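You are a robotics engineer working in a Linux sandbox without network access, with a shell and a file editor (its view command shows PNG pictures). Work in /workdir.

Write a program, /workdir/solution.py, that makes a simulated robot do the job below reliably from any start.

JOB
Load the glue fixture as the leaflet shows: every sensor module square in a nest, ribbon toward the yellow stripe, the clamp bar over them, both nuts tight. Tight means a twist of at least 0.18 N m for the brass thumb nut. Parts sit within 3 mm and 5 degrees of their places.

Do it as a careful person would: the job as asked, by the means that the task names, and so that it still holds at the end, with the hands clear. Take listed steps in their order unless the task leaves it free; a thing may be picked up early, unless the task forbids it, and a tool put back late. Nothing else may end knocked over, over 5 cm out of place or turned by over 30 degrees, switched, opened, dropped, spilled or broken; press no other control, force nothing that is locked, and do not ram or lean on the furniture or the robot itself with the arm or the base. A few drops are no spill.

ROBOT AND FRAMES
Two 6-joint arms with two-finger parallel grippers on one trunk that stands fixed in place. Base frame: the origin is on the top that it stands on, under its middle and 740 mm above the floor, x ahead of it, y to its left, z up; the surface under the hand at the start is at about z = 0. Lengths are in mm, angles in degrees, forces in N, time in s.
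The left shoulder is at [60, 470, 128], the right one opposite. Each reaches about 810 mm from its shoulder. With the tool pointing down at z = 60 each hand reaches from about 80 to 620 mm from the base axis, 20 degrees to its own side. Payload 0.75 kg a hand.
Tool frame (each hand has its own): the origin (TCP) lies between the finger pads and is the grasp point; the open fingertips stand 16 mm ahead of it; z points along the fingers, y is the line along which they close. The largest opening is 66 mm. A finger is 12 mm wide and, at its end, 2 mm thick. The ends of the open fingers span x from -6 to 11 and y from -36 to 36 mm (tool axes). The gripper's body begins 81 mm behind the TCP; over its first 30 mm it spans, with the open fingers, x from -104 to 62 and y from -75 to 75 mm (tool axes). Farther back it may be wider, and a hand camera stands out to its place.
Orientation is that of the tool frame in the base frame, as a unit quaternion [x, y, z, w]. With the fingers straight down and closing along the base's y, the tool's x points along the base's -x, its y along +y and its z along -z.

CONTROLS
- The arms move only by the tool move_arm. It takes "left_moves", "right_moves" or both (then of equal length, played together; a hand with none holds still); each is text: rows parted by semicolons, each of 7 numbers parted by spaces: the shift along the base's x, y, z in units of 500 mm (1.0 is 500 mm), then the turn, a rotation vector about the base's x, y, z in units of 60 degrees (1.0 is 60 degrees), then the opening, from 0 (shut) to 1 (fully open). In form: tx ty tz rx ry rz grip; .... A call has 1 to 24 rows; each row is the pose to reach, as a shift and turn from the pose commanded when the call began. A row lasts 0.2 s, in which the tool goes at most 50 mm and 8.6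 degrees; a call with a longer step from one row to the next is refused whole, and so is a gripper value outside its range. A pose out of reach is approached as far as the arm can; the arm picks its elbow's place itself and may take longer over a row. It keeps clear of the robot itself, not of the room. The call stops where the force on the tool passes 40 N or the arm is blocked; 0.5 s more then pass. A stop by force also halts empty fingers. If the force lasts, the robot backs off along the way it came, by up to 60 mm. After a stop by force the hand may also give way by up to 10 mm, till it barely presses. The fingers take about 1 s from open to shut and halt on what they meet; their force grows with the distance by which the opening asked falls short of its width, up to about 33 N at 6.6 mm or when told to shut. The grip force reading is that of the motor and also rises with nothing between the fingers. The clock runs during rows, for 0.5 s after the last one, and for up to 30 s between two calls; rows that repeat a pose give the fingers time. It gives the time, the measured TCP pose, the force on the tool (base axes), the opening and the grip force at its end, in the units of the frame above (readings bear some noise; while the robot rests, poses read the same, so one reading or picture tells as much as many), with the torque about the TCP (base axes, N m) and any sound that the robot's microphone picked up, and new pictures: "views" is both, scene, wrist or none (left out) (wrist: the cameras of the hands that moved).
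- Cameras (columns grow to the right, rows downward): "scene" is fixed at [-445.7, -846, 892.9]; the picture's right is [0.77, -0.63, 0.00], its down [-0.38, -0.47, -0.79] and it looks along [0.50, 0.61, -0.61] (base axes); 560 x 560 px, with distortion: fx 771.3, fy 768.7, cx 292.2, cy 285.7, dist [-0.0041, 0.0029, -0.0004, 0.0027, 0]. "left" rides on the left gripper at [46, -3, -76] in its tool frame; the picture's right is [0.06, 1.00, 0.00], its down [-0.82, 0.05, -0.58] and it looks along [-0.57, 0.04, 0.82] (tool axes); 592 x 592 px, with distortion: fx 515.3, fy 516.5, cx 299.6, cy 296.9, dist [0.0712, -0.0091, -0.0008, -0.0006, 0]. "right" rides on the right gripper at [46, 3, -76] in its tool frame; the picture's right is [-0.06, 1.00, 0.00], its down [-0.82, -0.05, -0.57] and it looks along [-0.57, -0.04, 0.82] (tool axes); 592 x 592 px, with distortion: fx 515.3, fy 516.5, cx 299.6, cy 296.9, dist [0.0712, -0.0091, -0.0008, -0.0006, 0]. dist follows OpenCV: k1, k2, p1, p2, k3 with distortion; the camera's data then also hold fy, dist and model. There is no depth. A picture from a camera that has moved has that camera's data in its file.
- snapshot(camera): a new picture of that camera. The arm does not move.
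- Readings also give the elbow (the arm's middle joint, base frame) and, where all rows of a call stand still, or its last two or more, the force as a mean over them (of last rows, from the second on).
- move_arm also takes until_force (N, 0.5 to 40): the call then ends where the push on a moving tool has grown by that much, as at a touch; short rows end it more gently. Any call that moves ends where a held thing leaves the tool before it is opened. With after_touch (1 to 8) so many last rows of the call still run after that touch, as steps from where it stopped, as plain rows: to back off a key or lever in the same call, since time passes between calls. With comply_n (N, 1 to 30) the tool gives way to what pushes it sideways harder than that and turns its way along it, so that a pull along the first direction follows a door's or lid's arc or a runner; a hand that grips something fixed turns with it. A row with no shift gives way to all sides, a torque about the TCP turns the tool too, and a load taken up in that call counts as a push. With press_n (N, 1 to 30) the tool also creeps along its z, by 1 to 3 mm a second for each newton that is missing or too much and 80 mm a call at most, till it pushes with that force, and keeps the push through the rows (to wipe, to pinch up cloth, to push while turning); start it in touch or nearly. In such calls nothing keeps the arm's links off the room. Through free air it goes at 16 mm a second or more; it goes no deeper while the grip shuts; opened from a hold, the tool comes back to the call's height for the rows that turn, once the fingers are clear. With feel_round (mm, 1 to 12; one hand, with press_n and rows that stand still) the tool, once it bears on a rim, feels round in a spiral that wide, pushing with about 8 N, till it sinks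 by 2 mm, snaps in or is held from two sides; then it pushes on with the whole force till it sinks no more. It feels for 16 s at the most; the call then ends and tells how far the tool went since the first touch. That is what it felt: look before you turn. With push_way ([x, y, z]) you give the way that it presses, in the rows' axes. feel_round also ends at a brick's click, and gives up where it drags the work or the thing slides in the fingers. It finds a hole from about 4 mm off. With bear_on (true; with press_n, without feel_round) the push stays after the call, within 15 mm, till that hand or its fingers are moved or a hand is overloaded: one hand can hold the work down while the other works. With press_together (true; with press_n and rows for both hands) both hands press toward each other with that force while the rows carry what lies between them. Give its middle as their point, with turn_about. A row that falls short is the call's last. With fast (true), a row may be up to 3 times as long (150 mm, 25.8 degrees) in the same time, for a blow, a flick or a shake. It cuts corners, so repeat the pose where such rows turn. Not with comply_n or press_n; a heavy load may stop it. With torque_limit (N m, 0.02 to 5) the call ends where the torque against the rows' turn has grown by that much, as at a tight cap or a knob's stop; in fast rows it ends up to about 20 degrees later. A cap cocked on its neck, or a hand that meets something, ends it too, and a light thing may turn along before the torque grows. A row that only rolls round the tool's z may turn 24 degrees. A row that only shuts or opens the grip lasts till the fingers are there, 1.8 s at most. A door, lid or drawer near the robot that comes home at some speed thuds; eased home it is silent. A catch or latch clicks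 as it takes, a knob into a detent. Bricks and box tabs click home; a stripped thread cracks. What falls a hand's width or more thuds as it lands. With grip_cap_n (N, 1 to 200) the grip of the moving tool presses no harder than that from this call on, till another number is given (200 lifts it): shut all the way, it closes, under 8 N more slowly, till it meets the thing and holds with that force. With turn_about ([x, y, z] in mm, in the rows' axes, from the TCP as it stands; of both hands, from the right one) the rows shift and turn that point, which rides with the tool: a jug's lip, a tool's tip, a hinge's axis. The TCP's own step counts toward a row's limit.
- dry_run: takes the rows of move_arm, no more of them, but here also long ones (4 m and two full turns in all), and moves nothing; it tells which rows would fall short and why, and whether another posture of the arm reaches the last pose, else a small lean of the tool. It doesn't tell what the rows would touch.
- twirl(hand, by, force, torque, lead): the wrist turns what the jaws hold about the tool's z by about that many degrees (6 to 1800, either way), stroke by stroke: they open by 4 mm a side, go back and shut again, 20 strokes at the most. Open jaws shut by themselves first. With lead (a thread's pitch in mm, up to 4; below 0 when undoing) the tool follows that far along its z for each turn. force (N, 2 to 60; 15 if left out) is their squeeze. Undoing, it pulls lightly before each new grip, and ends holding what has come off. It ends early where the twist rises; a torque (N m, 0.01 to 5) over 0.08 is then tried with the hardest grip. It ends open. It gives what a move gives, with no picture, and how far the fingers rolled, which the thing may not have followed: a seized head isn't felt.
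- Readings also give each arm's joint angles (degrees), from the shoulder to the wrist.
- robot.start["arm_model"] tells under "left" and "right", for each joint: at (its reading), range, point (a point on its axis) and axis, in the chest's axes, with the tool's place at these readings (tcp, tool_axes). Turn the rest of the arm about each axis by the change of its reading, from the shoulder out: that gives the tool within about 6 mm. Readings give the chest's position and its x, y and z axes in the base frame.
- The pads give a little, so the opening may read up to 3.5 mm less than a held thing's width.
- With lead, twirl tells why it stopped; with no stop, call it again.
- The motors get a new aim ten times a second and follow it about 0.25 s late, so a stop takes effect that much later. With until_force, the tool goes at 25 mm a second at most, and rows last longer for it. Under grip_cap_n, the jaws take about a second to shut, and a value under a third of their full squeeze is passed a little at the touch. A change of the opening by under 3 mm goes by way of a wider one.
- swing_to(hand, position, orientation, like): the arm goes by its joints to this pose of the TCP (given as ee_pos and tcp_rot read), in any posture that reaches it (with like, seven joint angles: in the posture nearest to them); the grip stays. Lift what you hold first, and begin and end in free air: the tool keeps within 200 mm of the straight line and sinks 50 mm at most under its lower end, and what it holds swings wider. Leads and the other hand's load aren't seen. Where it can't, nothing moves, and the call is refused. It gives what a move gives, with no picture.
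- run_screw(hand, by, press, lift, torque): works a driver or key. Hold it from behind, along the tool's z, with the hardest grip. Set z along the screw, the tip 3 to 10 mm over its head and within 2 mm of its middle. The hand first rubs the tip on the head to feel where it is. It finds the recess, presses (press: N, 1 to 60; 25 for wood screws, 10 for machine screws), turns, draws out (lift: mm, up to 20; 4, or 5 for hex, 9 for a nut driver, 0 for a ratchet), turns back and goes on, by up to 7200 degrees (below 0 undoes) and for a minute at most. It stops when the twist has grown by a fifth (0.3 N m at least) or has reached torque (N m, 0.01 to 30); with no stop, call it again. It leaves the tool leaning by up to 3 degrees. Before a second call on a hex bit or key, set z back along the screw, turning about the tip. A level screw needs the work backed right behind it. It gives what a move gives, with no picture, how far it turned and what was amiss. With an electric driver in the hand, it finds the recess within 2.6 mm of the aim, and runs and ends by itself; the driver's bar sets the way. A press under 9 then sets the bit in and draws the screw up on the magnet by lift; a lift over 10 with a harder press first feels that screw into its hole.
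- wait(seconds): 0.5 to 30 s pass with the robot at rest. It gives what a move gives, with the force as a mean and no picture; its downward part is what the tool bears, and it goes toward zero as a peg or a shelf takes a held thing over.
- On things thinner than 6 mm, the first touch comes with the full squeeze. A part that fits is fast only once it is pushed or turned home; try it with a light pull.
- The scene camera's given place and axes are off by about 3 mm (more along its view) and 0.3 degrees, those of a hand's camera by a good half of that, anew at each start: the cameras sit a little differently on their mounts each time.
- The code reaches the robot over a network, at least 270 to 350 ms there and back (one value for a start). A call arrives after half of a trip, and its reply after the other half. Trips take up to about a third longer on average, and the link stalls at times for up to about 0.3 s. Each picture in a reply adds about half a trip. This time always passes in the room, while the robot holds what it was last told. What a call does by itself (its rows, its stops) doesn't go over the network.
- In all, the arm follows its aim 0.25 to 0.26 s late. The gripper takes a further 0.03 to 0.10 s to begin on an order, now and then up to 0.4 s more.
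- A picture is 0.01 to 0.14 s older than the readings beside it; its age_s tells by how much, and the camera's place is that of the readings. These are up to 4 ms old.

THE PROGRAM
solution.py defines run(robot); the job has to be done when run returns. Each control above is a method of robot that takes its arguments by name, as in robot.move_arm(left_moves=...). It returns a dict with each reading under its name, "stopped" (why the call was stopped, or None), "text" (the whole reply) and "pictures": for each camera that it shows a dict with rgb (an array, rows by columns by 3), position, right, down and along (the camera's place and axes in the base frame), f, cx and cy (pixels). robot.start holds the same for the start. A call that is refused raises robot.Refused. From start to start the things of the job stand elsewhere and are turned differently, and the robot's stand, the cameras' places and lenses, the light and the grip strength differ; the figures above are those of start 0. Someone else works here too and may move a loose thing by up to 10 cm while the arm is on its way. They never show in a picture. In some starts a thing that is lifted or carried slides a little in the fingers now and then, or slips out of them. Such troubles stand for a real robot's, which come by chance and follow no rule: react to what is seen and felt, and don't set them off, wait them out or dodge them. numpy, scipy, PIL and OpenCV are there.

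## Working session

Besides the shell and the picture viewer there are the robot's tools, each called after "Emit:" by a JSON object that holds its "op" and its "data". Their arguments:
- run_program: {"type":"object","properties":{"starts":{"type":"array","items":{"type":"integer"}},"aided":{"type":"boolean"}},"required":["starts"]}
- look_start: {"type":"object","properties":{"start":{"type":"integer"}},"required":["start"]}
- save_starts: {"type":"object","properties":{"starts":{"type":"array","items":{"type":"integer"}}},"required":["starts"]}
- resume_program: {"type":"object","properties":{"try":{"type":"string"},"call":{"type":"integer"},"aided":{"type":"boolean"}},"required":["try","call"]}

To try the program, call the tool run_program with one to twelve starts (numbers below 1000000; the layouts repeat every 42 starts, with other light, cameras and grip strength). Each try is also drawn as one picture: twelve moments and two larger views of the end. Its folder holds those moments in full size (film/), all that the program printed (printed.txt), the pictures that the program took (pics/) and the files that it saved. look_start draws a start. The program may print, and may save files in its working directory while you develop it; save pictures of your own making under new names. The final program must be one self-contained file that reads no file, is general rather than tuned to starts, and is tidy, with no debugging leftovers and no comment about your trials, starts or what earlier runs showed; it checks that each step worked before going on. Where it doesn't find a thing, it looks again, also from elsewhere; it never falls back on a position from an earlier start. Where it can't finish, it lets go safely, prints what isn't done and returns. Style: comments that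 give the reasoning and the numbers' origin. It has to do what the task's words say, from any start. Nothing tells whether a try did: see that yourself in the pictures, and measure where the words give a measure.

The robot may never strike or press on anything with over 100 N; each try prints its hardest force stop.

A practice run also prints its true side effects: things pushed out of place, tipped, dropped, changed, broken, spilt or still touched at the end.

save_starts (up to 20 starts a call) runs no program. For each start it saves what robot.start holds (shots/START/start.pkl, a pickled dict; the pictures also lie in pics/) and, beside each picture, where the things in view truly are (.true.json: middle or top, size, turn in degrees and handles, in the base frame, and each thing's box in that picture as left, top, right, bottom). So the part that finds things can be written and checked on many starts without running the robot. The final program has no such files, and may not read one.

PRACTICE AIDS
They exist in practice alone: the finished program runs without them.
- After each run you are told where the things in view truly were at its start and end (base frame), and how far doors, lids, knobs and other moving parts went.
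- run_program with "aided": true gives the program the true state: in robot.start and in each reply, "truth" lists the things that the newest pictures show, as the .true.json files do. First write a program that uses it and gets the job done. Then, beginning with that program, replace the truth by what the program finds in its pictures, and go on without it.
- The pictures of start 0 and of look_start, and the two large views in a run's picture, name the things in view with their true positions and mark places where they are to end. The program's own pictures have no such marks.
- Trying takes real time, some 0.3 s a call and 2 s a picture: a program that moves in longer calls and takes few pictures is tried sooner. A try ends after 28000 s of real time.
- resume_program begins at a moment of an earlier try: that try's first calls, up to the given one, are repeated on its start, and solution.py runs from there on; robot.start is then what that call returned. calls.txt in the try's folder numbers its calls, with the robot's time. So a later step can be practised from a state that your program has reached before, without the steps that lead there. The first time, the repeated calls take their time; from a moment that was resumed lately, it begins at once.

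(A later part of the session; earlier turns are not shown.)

```bash
cd /workdir && ls && wc -l src/*.py && cat mk.sh && cat src/30_fitting.py src/50_scene.py
```

```text
a.txt
b.txt
cal009.pkl
dev.py
devwrap.py
dropper.py
dryB.pkl
e1.py
e2.py
e3.py
e4.py
e5.py
ed.py
ev.sh
exp_dyn.py
exp_fric.py
exp_survey.py
gb.pkl
inject.py
kin_dev.py
lagdata.pkl
lib.py
m.png
m2.png
m3.png
mk.sh
mkres.py
models_dev.py
montage.py
nutfits.pkl
p.sh
pics
plan.py
probe.py
probe_head.py
res.py
resume_state.py
runs
shots
show.sh
skipmod.py
solution.py
src
src_016
src_021
src_022
src_034
src_037
start0
stats.py
t1.py
t10.py
t11.py
t12.py
t13.py
t14.py
t15.py
t16.py
t17.py
t18.py
t2.py
t20.py
t21.py
t22.py
t23.py
t24.py
t25.py
t26.py
t27.py
t28.py
t29.py
t3.py
t30.py
t31.py
t32.py
t33.py
t34.py
t35.py
t36.py
t37.py
t38.py
t39.py
t4.py
t40.py
t41.py
t42.py
t43.py
t44.py
t45.py
t46.py
t47.py
t48.py
t49.py
t5.py
t6.py
t7.py
t8.py
t9.py
tmp.png
   109 src/10_geometry.py
    83 src/20_shapes.py
    93 src/25_models.py
   171 src/30_fitting.py
    68 src/35_kinematics.py
   229 src/40_arm.py
   190 src/45_views.py
   247 src/50_scene.py
   237 src/60_planning.py
   313 src/70_handling.py
   215 src/80_job.py
    12 src/90_run.py
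  1967 total
#!/bin/bash
cd /workdir; cat src/[1-9]*.py devwrap.py "$@" > solution.py; python -c "import ast;ast.parse(open('solution.py').read())"; python -m pyflakes solution.py 2>/dev/null | head


# ---------------------------------------------------------------- fitting a shape to a picture


class Outline:
    """The points where a shape at pose T (in the camera) should show a change of colour in the picture."""

    def __init__(self, picture, shape, T, others=(), spacing=4.0):
        e, eye = shape.edges, np.r_[inv(T)[:3, 3], 1]
        e = e[(e[:, 6:10] @ eye > 0) != (e[:, 10:14] @ eye > 0)]  # one face seen, the other not
        a, b = apply(T, e[:, :3]), apply(T, e[:, 3:6])
        length = np.linalg.norm(unit(a) - unit(b), axis=1) * picture.f
        count = np.where(length > 1, np.ceil(length / spacing), 0).astype(int)
        ids = np.repeat(np.arange(len(e)), count)
        share = (np.arange(len(ids)) - np.repeat(np.cumsum(count) - count, count) + 0.5) / count[ids]
        e = e[ids]
        points = e[:, :3] + share[:, None] * (e[:, 3:6] - e[:, :3])
        seen = apply(T, points)
        keep = (seen[:, 2] > 20) & picture.inside(picture.project(seen), 3)
        e, points, seen = e[keep], points[keep], seen[keep]
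        pixels, piece = picture.project(seen), e[:, 14].astype(int)
        along = unit(picture.project(apply(T, points + 0.1 * unit(e[:, 3:6] - e[:, :3]))) - pixels)
        normal = np.c_[along[:, 1], -along[:, 0]]
        middle = picture.project(apply(T, points + 0.1 * unit(shape.spheres[piece, :3] - points)))
        normal *= -np.sign(((middle - pixels) * normal).sum(1))[:, None]  # outward from the piece
        keep = np.zeros(len(points), bool)
        contrast = np.zeros((len(points), 3))
        if len(points):
            # Keep a point only if its piece is in sight just inside it and something else shows just outside.
            rays = picture.rays(np.vstack([pixels - 1.2 * normal, pixels + 1.2 * normal]))
            inner, outer = cast([(shape, T), *others], rays)[1].reshape(2, -1)
            depth = cast([(shape, T), *others], picture.rays(pixels + 0.3 * normal))[0]
            contrast = picture.palette[outer] - picture.palette[inner]
            keep = ((inner == shape.material[piece]) & (depth > np.linalg.norm(seen, axis=1) - 0.8)
                    & (np.linalg.norm(contrast, axis=1) > 0.25))
        self.points, self.pixels, self.normal = points[keep], pixels[keep], normal[keep]
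        self.contrast, self.piece = contrast[keep], piece[keep]

    def __len__(self):
        return len(self.points)

    def response(self, picture, steps):
        """How well the picture shows each point's change of colour at these steps along its normal (about 0 to 1)."""
        along = np.c_[self.normal[:, 1], -self.normal[:, 0]]
        places = self.pixels[:, None] + self.normal[:, None] * np.r_[steps[0] - 1, steps, steps[-1] + 1][:, None]
        colour = sum(picture.sample(places + k * along[:, None]) for k in (-1, 0, 1)) / 3
        level = cv2.blur(colour, (7, 1)) + 8
        change = colour[:, 2:] - colour[:, :-2]
        way = unit(self.contrast)[:, None]
        relative = change / level[:, 1:-1]
        fitting = (relative * way).sum(2)
        fitting -= 0.5 * np.linalg.norm(relative - fitting[..., None] * way, axis=2)
        # The peak's place is read from the plain change, which unlike the relative one is not drawn to the dark side.
        return fitting / (0.5 * np.linalg.norm(self.contrast, axis=1)[:, None]), (change * way).sum(2)

    def search(self, picture, reach):
        """The offset along each normal to the best matching edge, and that match's weight."""
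        steps = np.arange(-reach - 1, reach + 2.0)
        match, change = self.response(picture, steps)
        peak = (change[:, 1:-1] >= change[:, :-2]) & (change[:, 1:-1] > change[:, 2:])
        worth = np.clip(match[:, 1:-1], 0, 0.7) * peak * np.exp(-0.5 * (steps[1:-1] / (0.8 * reach)) ** 2)
        rows, k = np.arange(len(self)), worth.argmax(1) + 1
        before, at, after = change[rows, k - 1], change[rows, k], change[rows, k + 1]
        offset = steps[k] + np.clip(0.5 * (before - after) / np.minimum(before - 2 * at + after, -1e-6), -0.5, 0.5)
        return offset, np.clip((match[rows, k] - 0.08) / 0.35, 0, 1) * (worth.max(1) > 0)


class Fit:
    """A fitted pose T in the camera, the share of the outline found there, and the pose's covariance."""

    def __init__(self, T, share=0.0, count=0, covariance=None):
        self.T, self.share, self.count = T, share, count
        self.worth = share * np.sqrt(count)
        self.covariance = np.eye(6) * 1e4 if covariance is None else covariance


def fit(picture, shape, T, others=(), prior=None, spread=(30, 30, 30, 10, 10, 10), reaches=(10, 7, 5, 3, 3, 2)):
    """Moves a shape from T till its outline lies on the picture's edges.

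    `spread` tells how far (mm, degrees, in the shape's own axes) it may lie from the pose `prior`.
    """
    prior = T if prior is None else prior
    pull = np.diag(1 / np.square(np.array(spread, float)))
    for reach in reaches:
        line = Outline(picture, shape, T, others)
        if len(line) < 12:
            return Fit(T)
        offset, weight = line.search(picture, reach)
        goal = ((line.pixels + line.normal * offset[:, None]) * line.normal).sum(1)

        def across(U):
            return (picture.project(apply(U, line.points)) * line.normal).sum(1)

        for scale in (reach, 0.6 * reach, 0.4 * reach):
            now = across(T)
            J = np.stack([across(T @ pose(d[:3], d[3:])) - now for d in 0.01 * np.eye(6)], 1) / 0.01
            miss = goal - now
            # Neighbouring points err alike, so each counts as a measurement good to 1.5 px only.
            w = weight / (1 + (miss / max(scale, 0.8)) ** 2) ** 2 / 1.5 ** 2
            away = inv(prior) @ T
            information = J.T @ (J * w[:, None]) + pull
            step = np.linalg.solve(information, J.T @ (w * miss) - pull @ np.r_[away[:3, 3], turn_of(away)])
            T = T @ pose(step[:3], step[3:])
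    # The shapes are good to 0.5 mm, which from close by is more than the edges' 1.5 px.
    found = (weight > 0.25) & (np.abs(goal - across(T)) < np.maximum(1.5, 0.5 * picture.f / apply(T, line.points)[:, 2]))
    return Fit(T, found.mean(), int(found.sum()), np.linalg.inv(information))


def rings(*circles):
    """Edges, as pairs of points, round level circles given as (radii by turns, height, number of corners)."""
    edges = []
    for radii, z, count in circles:
        a, r = np.arange(count + 1) * 2 * np.pi / count, np.resize(radii, count + 1)
        points = np.c_[r * np.cos(a), r * np.sin(a), np.full(count + 1, z)]
        edges.append(np.stack([points[:-1], points[1:]], 1))
    return np.vstack(edges)


# The nut's sharp edges: the bore's mouth and three rims with 24 teeth each; and the boss's end if it lies upside down.
TEETH = rings((3.35, 15, 16), ((12.3, 11.7), 15, 48), ((13, 12.35), 14.3, 48), ((13, 12.35), 5.7, 48))
BOSS = rings((7, 20, 24))
OVER = pose((0, 0, 20), (180, 0, 0))  # turns a nut over, its disc staying where it is


def shows_top(T, steepness=0.45):
    """Whether a nut at pose T in the camera turns its top that way (by this cosine), its teeth being 1.5 px deep or more."""
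    return norm(T[:3, 3]) < 200 and inv(T)[2, 3] - 10 > steepness * norm(T[:3, 3])


def fit_teeth(picture, T, rough):
    """The pose of a nut seen from close by, `rough` mm about T. It mirrors its surroundings, so any edge counts.

    The share tells how far the best pose stands out from the others: about 1 for a nut, under 0.7 for none.
    """
    middles, eye = TEETH.mean(1), inv(T)[:3, 3]
    teeth = TEETH[(middles[:, 2] > 10) | (((eye - middles) * unit(middles * (1, 1, 0))).sum(1) > 15)]
    top, sight = T @ pose((0, 0, 15)), unit(eye - (0, 0, 15))
    slopes = [cv2.Sobel(picture.image, -1, dx, 1 - dx) / 8 for dx in (1, 0)]

    def varied(x):
        """x holds shifts in the top's plane and along the line of sight, and a turn; each unit is about a pixel."""
        return top @ pose(0.2 * np.r_[x[:2], 0] + x[2] * sight, x[3:]) @ pose((0, 0, -15))

    def strength(x, shifts=np.zeros((1, 2)), edges=teeth, summary=np.mean):
        a, b = np.moveaxis(picture.project(apply(varied(x), edges)), 1, 0)
        places = np.stack([a + t * (b - a) for t in (0.2, 0.5, 0.8)]).reshape(1, -1, 2) + shifts[:, None]
        gx, gy = (picture.sample(places, slope).reshape(len(shifts), 3, -1, 3).mean(1) for slope in slopes)
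        along = unit(b - a)
        return summary(np.sqrt(np.linalg.norm(gx * along[:, 1:] - gy * along[:, :1], axis=2)), 1)

    def grid(half, step):
        line = np.arange(-half, half + step, step) * picture.f / top[2, 3]
        return np.stack(np.meshgrid(line, line), -1).reshape(-1, 2)

    shifts = grid(rough, 0.3)
    starts = [np.array([0, 0, depth, 0, 0, yaw]) for depth in np.linspace(-rough, rough, 3) * 0.7 for yaw in range(0, 15, 3)]
    coarse = np.array([strength(x, shifts) for x in starts])
    found = []
    for k in np.argsort(-coarse.max(1))[:3]:
        ray = inv(top)[:3, :3] @ picture.rays(picture.project(top[:3, 3]) + shifts[coarse[k].argmax()])[0]
        start = starts[k] + np.r_[(inv(top)[:2, 3] - ray[:2] * inv(top)[2, 3] / ray[2]) / 0.2, 0, 0, 0, 0]
        simplex = start + 1.5 * np.vstack([np.zeros(6), np.eye(6)])
        found.append(minimize(lambda x: -strength(x)[0], start, method="Nelder-Mead",
                              options={"initial_simplex": simplex, "xatol": 0.1, "fatol": 1e-3}))
    best = min(found, key=lambda result: result.fun)
    U = varied(best.x) @ flat(0, 0, 0, -yaw_of(inv(T) @ varied(best.x)))
    seen = Fit(U, -0.55 * (best.fun / np.median(strength(best.x, grid(6, 1))) + 1), len(teeth))
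    # Where the boss's edge would be, a plain top shows a fifth of the teeth's strength, and a boss over half of it.
    seen.shows_boss = strength(best.x, edges=BOSS, summary=np.median)[0] > -0.35 * best.fun
    return seen


# ---------------------------------------------------------------- what lies where


class Thing:
    """A thing at pose T. `worth` tells how good a sight that rests on; `placed`, that it is where it belongs."""

    def __init__(self, kind, T, worth=0.0):
        self.kind, self.T, self.worth, self.placed = kind, T, worth, False

    @property
    def place(self):
        return self.T[:3, 3]

    @property
    def corners(self):
        return apply(self.T, self.kind.shape.corners)

    @property
    def top(self):
        return self.corners[:, 2].max()


class Calibration:
    """A Kalman filter for both arms' joint offsets and the fixture's x, y and yaw, fed with sights of the fixture.

    The offsets drift with the posture and the load, so the newest sight rules where the hand is working.
    """

    def __init__(self, arms, fixture):
        self.arms, self.fixture = arms, fixture
        self.covariance = np.diag(np.r_[np.full(12, 2.0), 100, 100, 20] ** 2)
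        self.postures = {}

    def update(self, view, seen):
        arm, k = view.arm, 6 * self.arms.index(view.arm)
        own = slice(k, k + 6)
        travel = norm((view.read - self.postures.get(arm, view.read))[:5])
        self.postures[arm] = view.read
        self.covariance[own, own] += np.eye(6) * (0.06 ** 2 + (0.004 * travel) ** 2)
        prior = np.r_[self.arms[0].offsets, self.arms[1].offsets, self.fixture.place[:2], yaw_of(self.fixture.T)]
        noise = seen.covariance + np.diag(np.repeat((0.15, 0.05), 3) ** 2)

        def miss(x):
            away = inv(view.camera_at(x[own]) @ seen.T) @ flat(x[12], x[13], 0, x[14])
            return np.r_[away[:3, 3], turn_of(away)]

        x = prior
        for _ in range(3):
            H = np.stack([miss(x + d) - miss(x) for d in 0.01 * np.eye(15)], 1) / 0.01
            gain = self.covariance @ H.T @ np.linalg.inv(H @ self.covariance @ H.T + noise)
            x = prior - gain @ (miss(x) + H @ (prior - x))
        self.covariance -= gain @ H @ self.covariance
        self.arms[0].offsets, self.arms[1].offsets, self.fixture.T = x[:6], x[6:12], flat(x[12], x[13], 0, x[14])


# A fit counts as a sight of the thing from this share and number of outline points on. Look-alikes (a nest's rim,
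# the trunk's foot, a bar that is matched one window off) stay below.
CONVINCING = {FIXTURE: (0.6, 150), MODULE: (0.5, 25), BAR: (0.62, 100), NUT: (0.8, 18)}
# How a dropped part may come to lie, as turns from upright; a fit finds its way from 15 degrees off.
TIPS = {MODULE: [(s * a, 0, 0) for a in (90, 115, 140) for s in (1, -1)] + [(0, a, 0) for a in (90, -90, 135, -135, 180)],
        NUT: [(0, a, 0) for a in (37, 90)],
        BAR: [(a, b, 0) for a in (0, 9, -9) for b in (0, 22, -22, 45, -45)]}


def convincing(kind, seen, expected=False):
    """Where the thing is known to have been, no look-alike is to be feared and less will do."""
    return seen.share > CONVINCING[kind][0] * (0.8 if expected else 1) and seen.count >= CONVINCING[kind][1]


class Scene:
    """What is known of the bench: the fixture, the leaflet, the tray and the parts that are not in a hand."""

    def __init__(self, arms):
        self.arms, self.things = arms, [Thing(STAND, np.eye(4))]
        self.fixture = self.calibration = None
        self.lost = []  # where parts that have gone missing were last known to be
        self.upset = False  # whether a part has fallen, so that parts may lie any way up

    def all(self, kind):
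        return [thing for thing in self.things if thing.kind is kind]

    def loose(self, kind):
        return [thing for thing in self.all(kind) if not thing.placed]

    def lose(self, part):
        self.things.remove(part)
        self.lost.append(part.place)

    def on_fixture(self, point):
        x, y, _ = apply(inv(self.fixture.T), point)
        return abs(x) < 44 and abs(y) < 134

    def over_fixture(self, part):
        """Whether any of a part lies over the fixture's plate."""
        return any(self.on_fixture(point) for point in part.corners)

    def stud_tips(self):
        """The poses of a nut that has just been set on either stud."""
        return [self.fixture.T @ flat(0, y, STUD_TOP - 2.5) for y in STUD_YS]

    def on_stud(self, T):
        """Whether a nut at pose T has its bore over a stud."""
        x, y, z = apply(inv(self.fixture.T), T[:3, 3])
        return min(np.hypot(x, y - stud) for stud in STUD_YS) < 3 and COLLAR_TOP < z < STUD_TOP

    def behind(self, view, leave_out=()):
        """The fingers, their load and the known things near the line of sight, as shapes in the camera."""
        eye, load = inv(view.camera), view.arm.load
        shapes = [(thing.kind.shape, eye @ thing.T) for thing in self.things
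                  if thing not in leave_out and thing.kind is not STAND and view.inside(view.pixels(thing.place), -900)]
        if load and load not in leave_out:
            shapes.append((load.kind.shape, inv(view.arm.mount) @ load.T))
        return shapes + [view.fingers]

    def measure(self, view, kind, guesses, spread, leave_out=(), rough=6.0):
        """The best fit from these poses, which may be `rough` mm off."""
        guesses = [inv(view.camera) @ T for T in guesses]
        distance = norm(guesses[0][:3, 3])
        if kind is NUT and shows_top(guesses[0]):
            fits = [fit_teeth(view, T, rough + 1.5) for T in guesses]
        else:
            picture, others = view.hues() if kind in (BAR, NUT) else view, self.behind(view, leave_out)
            reaches = np.geomspace(np.clip(rough * view.f / distance, 5, 24), 2, 6).round().astype(int)
            fits = [fit(picture, kind.shape, T, others, spread=spread, reaches=reaches) for T in guesses]
        return max(fits, key=lambda seen: seen.worth)

    def find_fixture(self, views):
        """Finds the fixture in views whose cameras may still be some centimetres off, and calibrates the arms by it."""
        sights = [(view, self.measure(view, FIXTURE, [T], (30, 30, 30, 10, 10, 10), [self.fixture], 12))
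                  for view in views for T in FIXTURE.spot([view], most=1, least=0.04)]
        for view, seen in sorted(sights, key=lambda sight: -sight[1].count):
            if seen.share > 0.75 and seen.count > 300:
                if self.fixture is None:
                    self.fixture = Thing(FIXTURE, level(view.camera @ seen.T))
                    self.calibration = Calibration(self.arms, self.fixture)
                    self.things.append(self.fixture)
                if abs(yaw_of(inv(self.fixture.T) @ view.camera @ seen.T)) < 20:
                    self.calibrate(view, seen)

    def calibrate(self, view, seen):
        before = self.fixture.T
        self.calibration.update(view, seen)
        for thing in self.things:
            if thing.placed:
                thing.T = self.fixture.T @ inv(before) @ thing.T

    def locate_hand(self, view):
        """Sets the arm's offsets by the fixture, and tells whether this view shows enough of it."""
        seen = self.measure(view, FIXTURE, [self.fixture.T], (8, 8, 8, 3, 3, 3), [self.fixture], 4)
        if seen.share < 0.75:  # it may have caught on the wrong edges
            guesses = [moved(self.fixture.T, *shift) for shift in np.vstack([5 * np.eye(3), -5 * np.eye(3)])]
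            wider = self.measure(view, FIXTURE, guesses, (8, 8, 8, 3, 3, 3), [self.fixture], 6)
            seen = wider if wider.share > seen.share + 0.05 else seen
        if convincing(FIXTURE, seen):
            self.calibrate(view, seen)
        return convincing(FIXTURE, seen)

    def find_bystanders(self, views):
        """The leaflet and the tray only have to be kept clear of, so their rough places will do."""
        for kind in (LEAFLET, TRAY):
            for T in kind.spot(views, most=1, least=0.3):
                self.things = [thing for thing in self.things if thing.kind is not kind] + [Thing(kind, T)]

    def sight_line(self, view, point, things):
        """Where the line of sight to a point meets one of these things, or None."""
        eye = inv(view.camera)
        ray = unit(apply(eye, [point]))
        depth = cast([(thing.kind.shape, eye @ thing.T) for thing in things], ray)[0][0]
        return apply(view.camera, depth * ray[0]) if np.isfinite(depth) else None

    def fit_part(self, view, kind, T, leave_out, expected=False):
        """The part that lies near pose T as this view shows it, or None."""
        for U in (inv(view.camera) @ T, inv(view.camera) @ T @ OVER):
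            if kind is NUT and self.upset and shows_top(U, 0.8):  # such a look tells which of its faces is up
                T = view.camera @ (U @ OVER if fit_teeth(view, U, 7.5).shows_boss else U)
        guesses, tilt = [T], 10 if self.over_fixture(Thing(kind, T)) or tilt_of(T) > 5 else 2
        if kind is MODULE and tilt_of(T) < 25:
            # From afar a module is little more than a grey box, so its ribbon's end is told by trying both.
            (_, share, best), *others = match(view, kind, T, [(0, 0, 0)])
            if share < 0.4:
                return None
            guesses = [best, next(U for *_, U in others if abs(yaw_of(inv(U) @ best)) > 120)]
        spread = (20, 20, 5, tilt, tilt, 0.01 if kind is NUT else 20)
        seen = self.measure(view, kind, guesses, spread, leave_out, 3 if kind is MODULE else 6)
        seen = self.measure(view, kind, [view.camera @ seen.T], spread, leave_out, 2)
        if convincing(kind, seen, expected) and tilt_of(inv(T) @ view.camera @ seen.T) < 8 + 1.5 * tilt:
            return Thing(kind, view.camera @ seen.T, seen.worth)

    def fit_fallen(self, view, kind, T, leave_out):
        """As fit_part, for a part that may lie any way."""
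        if kind is BAR:
            # It may lie on something, and be spotted a window or two off.
            rise = 20 * (view.camera - T)[:3, 3] / (view.camera - T)[2, 3]
            guesses = [moved(kind.lying(T, tip), *(k * rise)) for tip in TIPS[kind] for k in (0, 1)]
            for _ in range(2):
                T = view.camera @ self.measure(view, kind, guesses, (20, 20, 15, 10, 20, 20), leave_out, 10).T
                guesses = [T @ flat(0, along) for along in range(-100, 101, 25)]
            return self.fit_part(view, kind, T, leave_out, True)
        upright = self.fit_part(view, kind, T, leave_out, kind is NUT)
        best = sorted((match(view, kind, T, [tip])[0] for tip in TIPS[kind]), key=lambda entry: -entry[0])
        best = [(share, U) for _, share, U in best[:5] if share > 0.4]
        if kind is NUT:  # on the stripe its colour tells nothing, but from close by its teeth do
            tipped = [kind.lying(T @ flat(0, 0, 0, yaw), tip) for tip in TIPS[kind] for yaw in range(0, 360, 30)]
            tipped = [U for U in tipped if shows_top(inv(view.camera) @ U, 0.6)]
            best += [(1, view.camera @ self.measure(view, kind, tipped, (20, 20, 5, 10, 10, 0.01)).T)] if tipped else []
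        parts = [(share, self.fit_part(view, kind, U, leave_out)) for share, U in best]
        # Of so many guesses one fits by chance, so it has to be clearly better than the plain one, or right in its colours.
        parts = [(share * part.worth, part) for share, part in parts
                 if part and part.worth > (1.15 * upright.worth if upright else 4.5 if share < 0.9 else 2.5)]
        return max(parts, key=lambda entry: entry[0], default=(0, upright))[1]

    def candidates(self, view, kind):
        """Poses where the view may show such a part, leaving out those printed on the leaflet."""
        eye, fixed = view.camera[:3, 3], [thing for thing in self.things if thing.placed or thing is self.fixture]
        for T in kind.spot([view], 20):
            top = T[:3, 3] + (0, 0, kind.top)
            if self.sight_line(view, top, self.all(LEAFLET) + self.all(STAND)) is None:
                # The pattern was sought at table height; along the same line of sight it may lie on something.
                ground = self.sight_line(view, top, fixed)
                yield T if ground is None else moved(T, *((eye - top) * ground[2] / (eye - top)[2]))

    def detect(self, view, kind, fallen=False):
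        """Adds the loose parts of this kind that the view shows, or betters the places of those already known."""
        looks = FALLEN if fallen and kind is MODULE else [kind]
        for T in [T for look in looks for T in list(self.candidates(view, look))[:3 if kind is BAR else 6]]:
            same = self.at(kind, T)
            if any(thing.placed or fallen for thing in same):
                continue
            part = (self.fit_fallen if fallen else self.fit_part)(view, kind, T, same)
            if part and kind is NUT:  # its distance is poorly seen, so one in line with a stud counts as standing on it
                sight = unit(apply(part.T, (0, 0, 10)) - view.camera[:3, 3])
                part.T = next((U for U in self.stud_tips() if norm(np.cross(sight, U[:3, 3] - part.place)) < 6), part.T)
            same = self.at(kind, part.T) if part else []
            if part and all(part.worth > thing.worth and not thing.placed for thing in same):
                self.things = [thing for thing in self.things if thing not in same] + [part]

    def at(self, kind, T):
        """The known parts that a part at pose T would be the same as: two of them cannot lie that close."""
        return [thing for thing in self.all(kind) if norm((thing.place - T[:3, 3])[:2]) < min(kind.radius + 8, 90)]

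    def gaps(self, balls, leave_out=(), limit=30.0):
        """The distance from these balls to each thing; that to the bystanders less the doubt about their places."""
        doubt = {LEAFLET: 12, TRAY: 2}
        return np.array([limit] + [thing.kind.shape.gap(thing.T, balls, limit + doubt.get(thing.kind, 0))
                                   - doubt.get(thing.kind, 0) for thing in self.things if thing not in leave_out])
```

```bash
cd /workdir && cat src/70_handling.py
```

```text
# ---------------------------------------------------------------- handling parts
# Twists in N m as the wrist reads them: its own friction adds about 0.03 to the 0.18 asked, and its noise as much.
RUNS_FREE, TIGHT, AMPLY_TIGHT = 0.12, 0.21, 0.32


def around_shoulder(arm, bearing, radius, height, roll, lean):
    """Joint angles for a tool pose in the arm's own polar terms; a bearing of 90 points to the other arm."""
    T = flat(SHOULDER[0], SHOULDER[1] * arm.side, 0, -arm.side * bearing) @ pose((radius, 0, height), (0, -lean, 0))
    return inverse(arm.side, T @ DOWN @ flat(0, 0, 0, -arm.side * roll))


def misfit(kind, T, goal):
    """How far a part at pose T is off its goal: sideways at its worst end, and in height at its highest end."""
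    away = inv(goal) @ T
    ends = np.array({MODULE: box(-17, 17, -11, 11, 0, 0), BAR: [(0, y, 0) for y in STUD_YS], NUT: [(0, 0, 0)]}[kind])
    shifts = apply(away, ends) - ends
    return np.hypot(*shifts[:, :2].T).max(), shifts[:, 2].max()


class Worker:
    """The skills: going, looking, picking up and putting down. One arm works while the other is parked."""

    def __init__(self, robot):
        self.robot = robot
        self.arms = [Arm(robot, name) for name in ("left", "right")]
        self.scene = Scene(self.arms)
        self.planner = Planner(self.scene)

    def aloft(self, arm, T):
        """A tool pose raised to the height at which this arm's load is carried."""
        return raised(T, carry_height(arm.load and arm.load.kind))

    def rise(self, arm):
        if (self.aloft(arm, arm.tool) - arm.tool)[2, 3] > 8:
            arm.move(self.aloft(arm, arm.tool), pace=0.5)

    def park(self, arm):
        q = around_shoulder(arm, 0, 280, 300, -60, 10)
        if np.abs(q - arm.joints).max() > 12:
            self.rise(arm)
            arm.follow(self.planner.route(arm, forward(arm.side, q)))

    def travel(self, arm, T):
        self.park(self.arms[1 - self.arms.index(arm)])
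        self.rise(arm)
        arm.follow(self.planner.route(arm, self.aloft(arm, T)))

    def look(self, arm):
        """Takes a picture, and measures by it how the load sits in the fingers and where the hand is."""
        view = arm.look()
        arm.check_load()
        view.load_seen = arm.load is not None and self.measure_load(view)
        view.located = self.scene.locate_hand(view)
        return view

    def look_at(self, point, distance, roll=0):
        """A view of a point from above by the hand that gets there most easily, or None."""
        options = [(*self.planner.viewpoint(arm, point, distance, roll), arm) for arm in self.arms]
        cost, T, arm = min(options, key=lambda option: option[0])
        if np.isfinite(cost):
            arm.opening = FULL_OPENING
            self.travel(arm, T)
            return self.look(arm)

    def measure_load(self, view):
        load, arm = view.arm.load, view.arm
        # The pads fix the part across them; it may slide along them and swing about the line between them.
        axes = np.abs(load.T[:3, :3].T)
        spread = np.r_[axes @ (5, 0.7, 3), axes @ (1.5, 8, 1.5)]
        passes = [(1.5, [0]), (5, [0, 10, -10]), (5, [20, -20, 30, -30])]
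        for rough, swings in passes if load.kind is BAR else passes[:2]:
            guesses = [arm.tool @ pose((0, 0, 12), (0, swing, 0)) @ pose((0, 0, -12)) @ load.T for swing in swings]
            seen = self.scene.measure(view, load.kind, guesses, spread, [load], rough)
            if seen.share > (0.8 if load.kind is NUT else 0.5):
                load.T = arm.mount @ seen.T
                return True
        return False

    def see_load(self, arm):
        view = self.look(arm)
        if not view.load_seen:
            raise Trouble(f"the {arm.load.kind.name} does not sit in the fingers as it should")
        return view

    def sight(self, view, part):
        """Measures a part anew from close by. If it is no longer as planned for, it is sought and the plan dropped."""
        if part.kind is NUT and self.scene.on_stud(part.T):
            return  # the stud tells its place, and the fingers will tell whether it is there
        askew = tilt_of(part.T) > 6
        seen = self.scene.fit_part(view, part.kind, part.T, [part], part.kind is NUT or askew)
        if seen is None and self.scene.upset:
            middle = (part.corners.min(0) + part.corners.max(0)) / 2
            T = flat(*middle[:2], part.corners[:, 2].min(), yaw_of(part.T))
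            seen = self.scene.fit_fallen(view, part.kind, T, [part])
        if seen is None:
            self.scene.lose(part)
            self.scene.detect(view, part.kind)
            raise Trouble(f"the {part.kind.name} is not where it was")
        away = inv(part.T) @ seen.T
        flat_down = tilt_of(seen.T) < 6 and not self.scene.on_fixture(seen.place)
        part.T, part.worth = level(seen.T) if flat_down else seen.T, seen.worth
        if norm(away[:2, 3]) > 25 or norm(turn_of(away)) > 20:
            raise Trouble(f"the {part.kind.name} lies otherwise than it seemed")

    def approach(self, arm, part, grasp):
        """Brings the open fingers down on either side of a part, measuring it twice on the way."""
        arm.opening = FULL_OPENING
        self.travel(arm, backed(part.T @ grasp.T, max(part.top + 40, CARRY)))
        self.sight(self.look(arm), part)
        strain, arm.opening = self.planner.access(arm, part, part.T, grasp)
        if not np.isfinite(strain):
            arm.opening = FULL_OPENING
            raise Trouble(f"there is no room to grip the {part.kind.name} that way")
        arm.move(backed(part.T @ grasp.T, part.top + 9), pace=0.6)
        self.sight(self.look(arm), part)
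        arm.move(backed(part.T @ grasp.T, part.top + 4), pace=2 * SLOW)
        arm.settle(part.T @ grasp.T)

    def grip(self, arm, part, least, most):
        arm.set_opening(0)
        if arm.width < EMPTY:
            self.scene.lose(part)
            self.scene.upset = True
        # The pads give, so the opening reads up to 3.5 mm less than the width.
        if not least - 4 < arm.width < most + 1.5:
            raise Trouble(f"the fingers did not shut on the {part.kind.name} as they should")

    def take(self, arm, part, width, spare=0):
        self.grip(arm, part, width, width + spare)
        self.scene.things.remove(part)
        held = inv(arm.tool) @ part.T
        if spare and part.kind is MODULE and arm.width < width + 2.5:  # the pads have squared it
            axis = held[:3, np.abs(held[1, :2]).argmax()]
            squaring = Rotation.align_vectors([(0, np.sign(axis[1]), 0)], [axis])[0]
            held[:3, :3] = squaring.as_matrix() @ held[:3, :3]
        held[1, 3] = 0  # the fingers have centred it
        arm.load, arm.gripped = Thing(part.kind, held), arm.width

    def pick(self, arm, part, grasp):
        self.approach(arm, part, grasp)
        self.take(arm, part, grasp.width)
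        arm.move(moved(arm.tool, z=12), pace=0.3)
        self.see_load(arm)

    def fetch(self, part):
        """Brings a part that no proper grip reaches to a free spot, held any way."""
        cost, arm, grasp = self.planner.rough_grip(part, part.T)
        if not np.isfinite(cost):
            view = self.look_at(part.place, 130 + part.kind.radius)  # from afar it may only have seemed so
            if view:
                self.sight(view, part)
            raise Trouble(f"no hand can get at the {part.kind.name}")
        self.planner.failures.append((arm, part.T @ grasp.T))
        self.approach(arm, part, grasp)
        self.take(arm, part, grasp.width, 15)
        self.put_aside(arm)

    def release(self, arm):
        """Opens by a few mm a side, the push taken away first. Returns the part as it is believed to lie."""
        part = Thing(arm.load.kind, arm.tool @ arm.load.T)
        arm.relax()
        arm.load = None
        arm.set_opening(arm.width + 12)
        self.scene.things.append(part)
        return part

    def let_go(self, arm):
        part = self.release(arm)
        arm.move(backed(arm.tool, part.top + 6), pace=0.4)
        return part

    def touch_down(self, arm, tool, depth, step):
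        """Lowers the load below a tool pose till something bears it and the hand stops following, and lets go."""
        for below in range(0, depth, step):
            arm.move(moved(tool, z=-below), touching=True, pace=SLOW)
            if arm.tool[2, 3] - tool[2, 3] + below > step - 0.5:
                break
        return self.let_go(arm)

    def set_down(self, arm, T):
        """Puts the load on the table at pose T."""
        self.travel(arm, T @ inv(arm.load.T))
        self.look(arm)
        arm.move(moved(T @ inv(arm.load.T), z=14), pace=0.6)
        self.look(arm)
        tool = T @ inv(arm.load.T)
        arm.move(moved(tool, z=5), pace=SLOW)
        part = self.touch_down(arm, tool, 15, 3)
        part.T = level(part.T) if tilt_of(part.T) < 45 else part.T
        self.sight(self.look(arm), part)

    def put_aside(self, arm):
        T = self.planner.resting_place(arm)
        if T is None:
            raise Trouble(f"there is no free spot for the {arm.load.kind.name}")
        self.set_down(arm, T)

    def off_slot(self, arm, slot):
        """Looks, and tells how far the load is off a pose in the fixture's frame: sideways and in height."""
        if not self.see_load(arm).located:
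            raise Trouble("the fixture does not show as it should")
        return misfit(arm.load.kind, arm.tool @ arm.load.T, self.scene.fixture.T @ slot)

    def tool_for(self, arm, slot, height=0.0):
        return self.scene.fixture.T @ moved(slot, z=height) @ inv(arm.load.T)

    def align(self, arm, slot, height, within):
        """Holds the load this high over its slot, correcting by the camera till it is `within` so many mm of it."""
        arm.move(self.tool_for(arm, slot, height + 9), pace=0.5)
        self.off_slot(arm, slot)
        arm.move(self.tool_for(arm, slot, height + 4), pace=SLOW)
        for _ in range(4):
            arm.settle(self.tool_for(arm, slot, height))
            sideways, above = self.off_slot(arm, slot)
            if sideways < within:
                break
        return above

    def lower(self, arm, slot, above, home):
        """Lowers the load, pressing no more than 7 mm of the arm's give (some 10 N), and tells whether it got home."""
        stuck = 0
        while stuck < 4:
            step = min(above - home + 4, 7) - (arm.tool[2, 3] - arm.aim[2, 3])
            if step > 0.5:
                arm.move(moved(arm.aim, z=-step), touching=True, pace=SLOW)
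            before, (sideways, above) = above, self.off_slot(arm, slot)
            beside = arm.load.kind is NUT and sideways > 1.6  # with the stud in its bore it reads up to 1.2 mm
            if above < home and before < home + 4 and not beside:
                return True
            if above > before - 1.5 or beside:  # it rests on an edge, and the camera tells which way it has to slide
                stuck += 1
                arm.nudge(self.tool_for(arm, slot), touching=True)
        return False

    def insert(self, arm, slot):
        """Lowers the load into its slot; a nut only over its stud's tip, which enters 2.5 mm before the thread begins."""
        kind = arm.load.kind
        entry = (RIM_TOP if kind is MODULE else STUD_TOP) - slot[2, 3]  # the height from which the slot guides it
        self.travel(arm, self.tool_for(arm, slot, entry + 22))
        if kind is BAR:  # it comes from higher up, where it hides the fixture
            self.see_load(arm)
            if tilt_of(arm.tool @ arm.load.T) > 4:  # levelled on the way down, its low end would catch on a stud
                arm.move(self.aloft(arm, self.tool_for(arm, slot)), pace=0.4)
                self.see_load(arm)
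            arm.move(self.tool_for(arm, slot, entry + 22), pace=0.5)
        self.off_slot(arm, slot)
        for _ in range(3):
            # Tips that hold a module too low come down on the rim first; it then drops the last bit when let go.
            early = entry - apply(inv(arm.load.T), (TIP_X, 0, TIP_Z))[2]
            within, home = {MODULE: (1.0, np.clip(early + 1.2, 2.2, 3.8)), BAR: (0.6, 2.2), NUT: (0.5, entry - 0.8)}[kind]
            if self.lower(arm, slot, self.align(arm, slot, entry + 2.5, within), home):
                return
            arm.move(moved(arm.tool, z=20), pace=0.3)
            if kind is NUT and tilt_of(arm.load.T @ DOWN) > 5:
                break  # it has swung in the fingers, and would wobble when spun
            arm.move(self.tool_for(arm, slot, entry + 22), pace=0.3)
        raise Trouble(f"the {kind.name} does not go in")

    def start_thread(self, arm):
        """Turns the nut in the fingers onto the thread with a light push, by a third of a turn or more, and lets go."""
        low, high = self.planner.stroke(arm)
        if arm.twist > max(high - 100, low):
            arm.roll(max(high - 130, low) - arm.twist, 10)  # the stud's tip keeps it centred meanwhile
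        arm.move(moved(arm.aim, z=-3), touching=True, pace=SLOW)
        arm.roll(max(high - arm.twist, 3), 10, torque_limit=0.12)
        return self.release(arm)

    def regrip(self, arm, nut, slot, turn):
        """Grips a started nut with the hand centred anew, wound back if need be. Returns how much of the turn is free."""
        if arm.opening == 0:
            arm.relax()
        arm.set_opening(NUT_WIDTH + 24)  # the hand may have rolled 6 mm aside
        low, high = self.planner.stroke(arm)
        if arm.twist > max(high - turn, low) + 1:
            arm.roll(low - arm.twist)
        # With the tips 5 mm over the bar, the pads span the nut's disc all the way down.
        x, y, z = (self.scene.fixture.T @ slot)[:3, 3]
        arm.settle(flat(x, y, z + 5 + TIP_Z, yaw_of(arm.tool @ DOWN)) @ DOWN)
        self.grip(arm, nut, NUT_WIDTH, NUT_WIDTH)
        return min(turn, high - arm.twist)

    def wring(self, arm, nut, slot):
        """Tightens a nut in small steps, and returns the greatest twist read (the mean of two steps, for the noise).

        Slipping pads bite anew every 30 degrees, but the hand rolls off meanwhile, so each grip serves for one bite.
        """
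        greatest = 0
        for _ in range(6):
            self.regrip(arm, nut, slot, 33)
            twists = [0]
            for _ in range(11):
                arm.roll(3, 2)
                twists.append(arm.torque)
                greatest = max(greatest, np.mean(twists[-2:]))
                if greatest > AMPLY_TIGHT:
                    return greatest
            if greatest < RUNS_FREE:
                break
        return greatest

    def run_down(self, arm, nut, slot):
        """Runs a started nut down its 6 turns and tightens it. (The robot's twirl lets so soft an arm sink and wander.)"""
        low, high = self.planner.stroke(arm)
        for _ in range(int(8 * 360 / max(high - low, 30)) + 1):
            resisted = arm.roll(self.regrip(arm, nut, slot, 360), 10, torque_limit=0.08)
            twist = self.wring(arm, nut, slot) if resisted else 0
            if twist > RUNS_FREE:
                arm.relax()
                arm.set_opening(NUT_WIDTH + 24)
                return twist
        raise Trouble("the thumb nut does not come tight")
```

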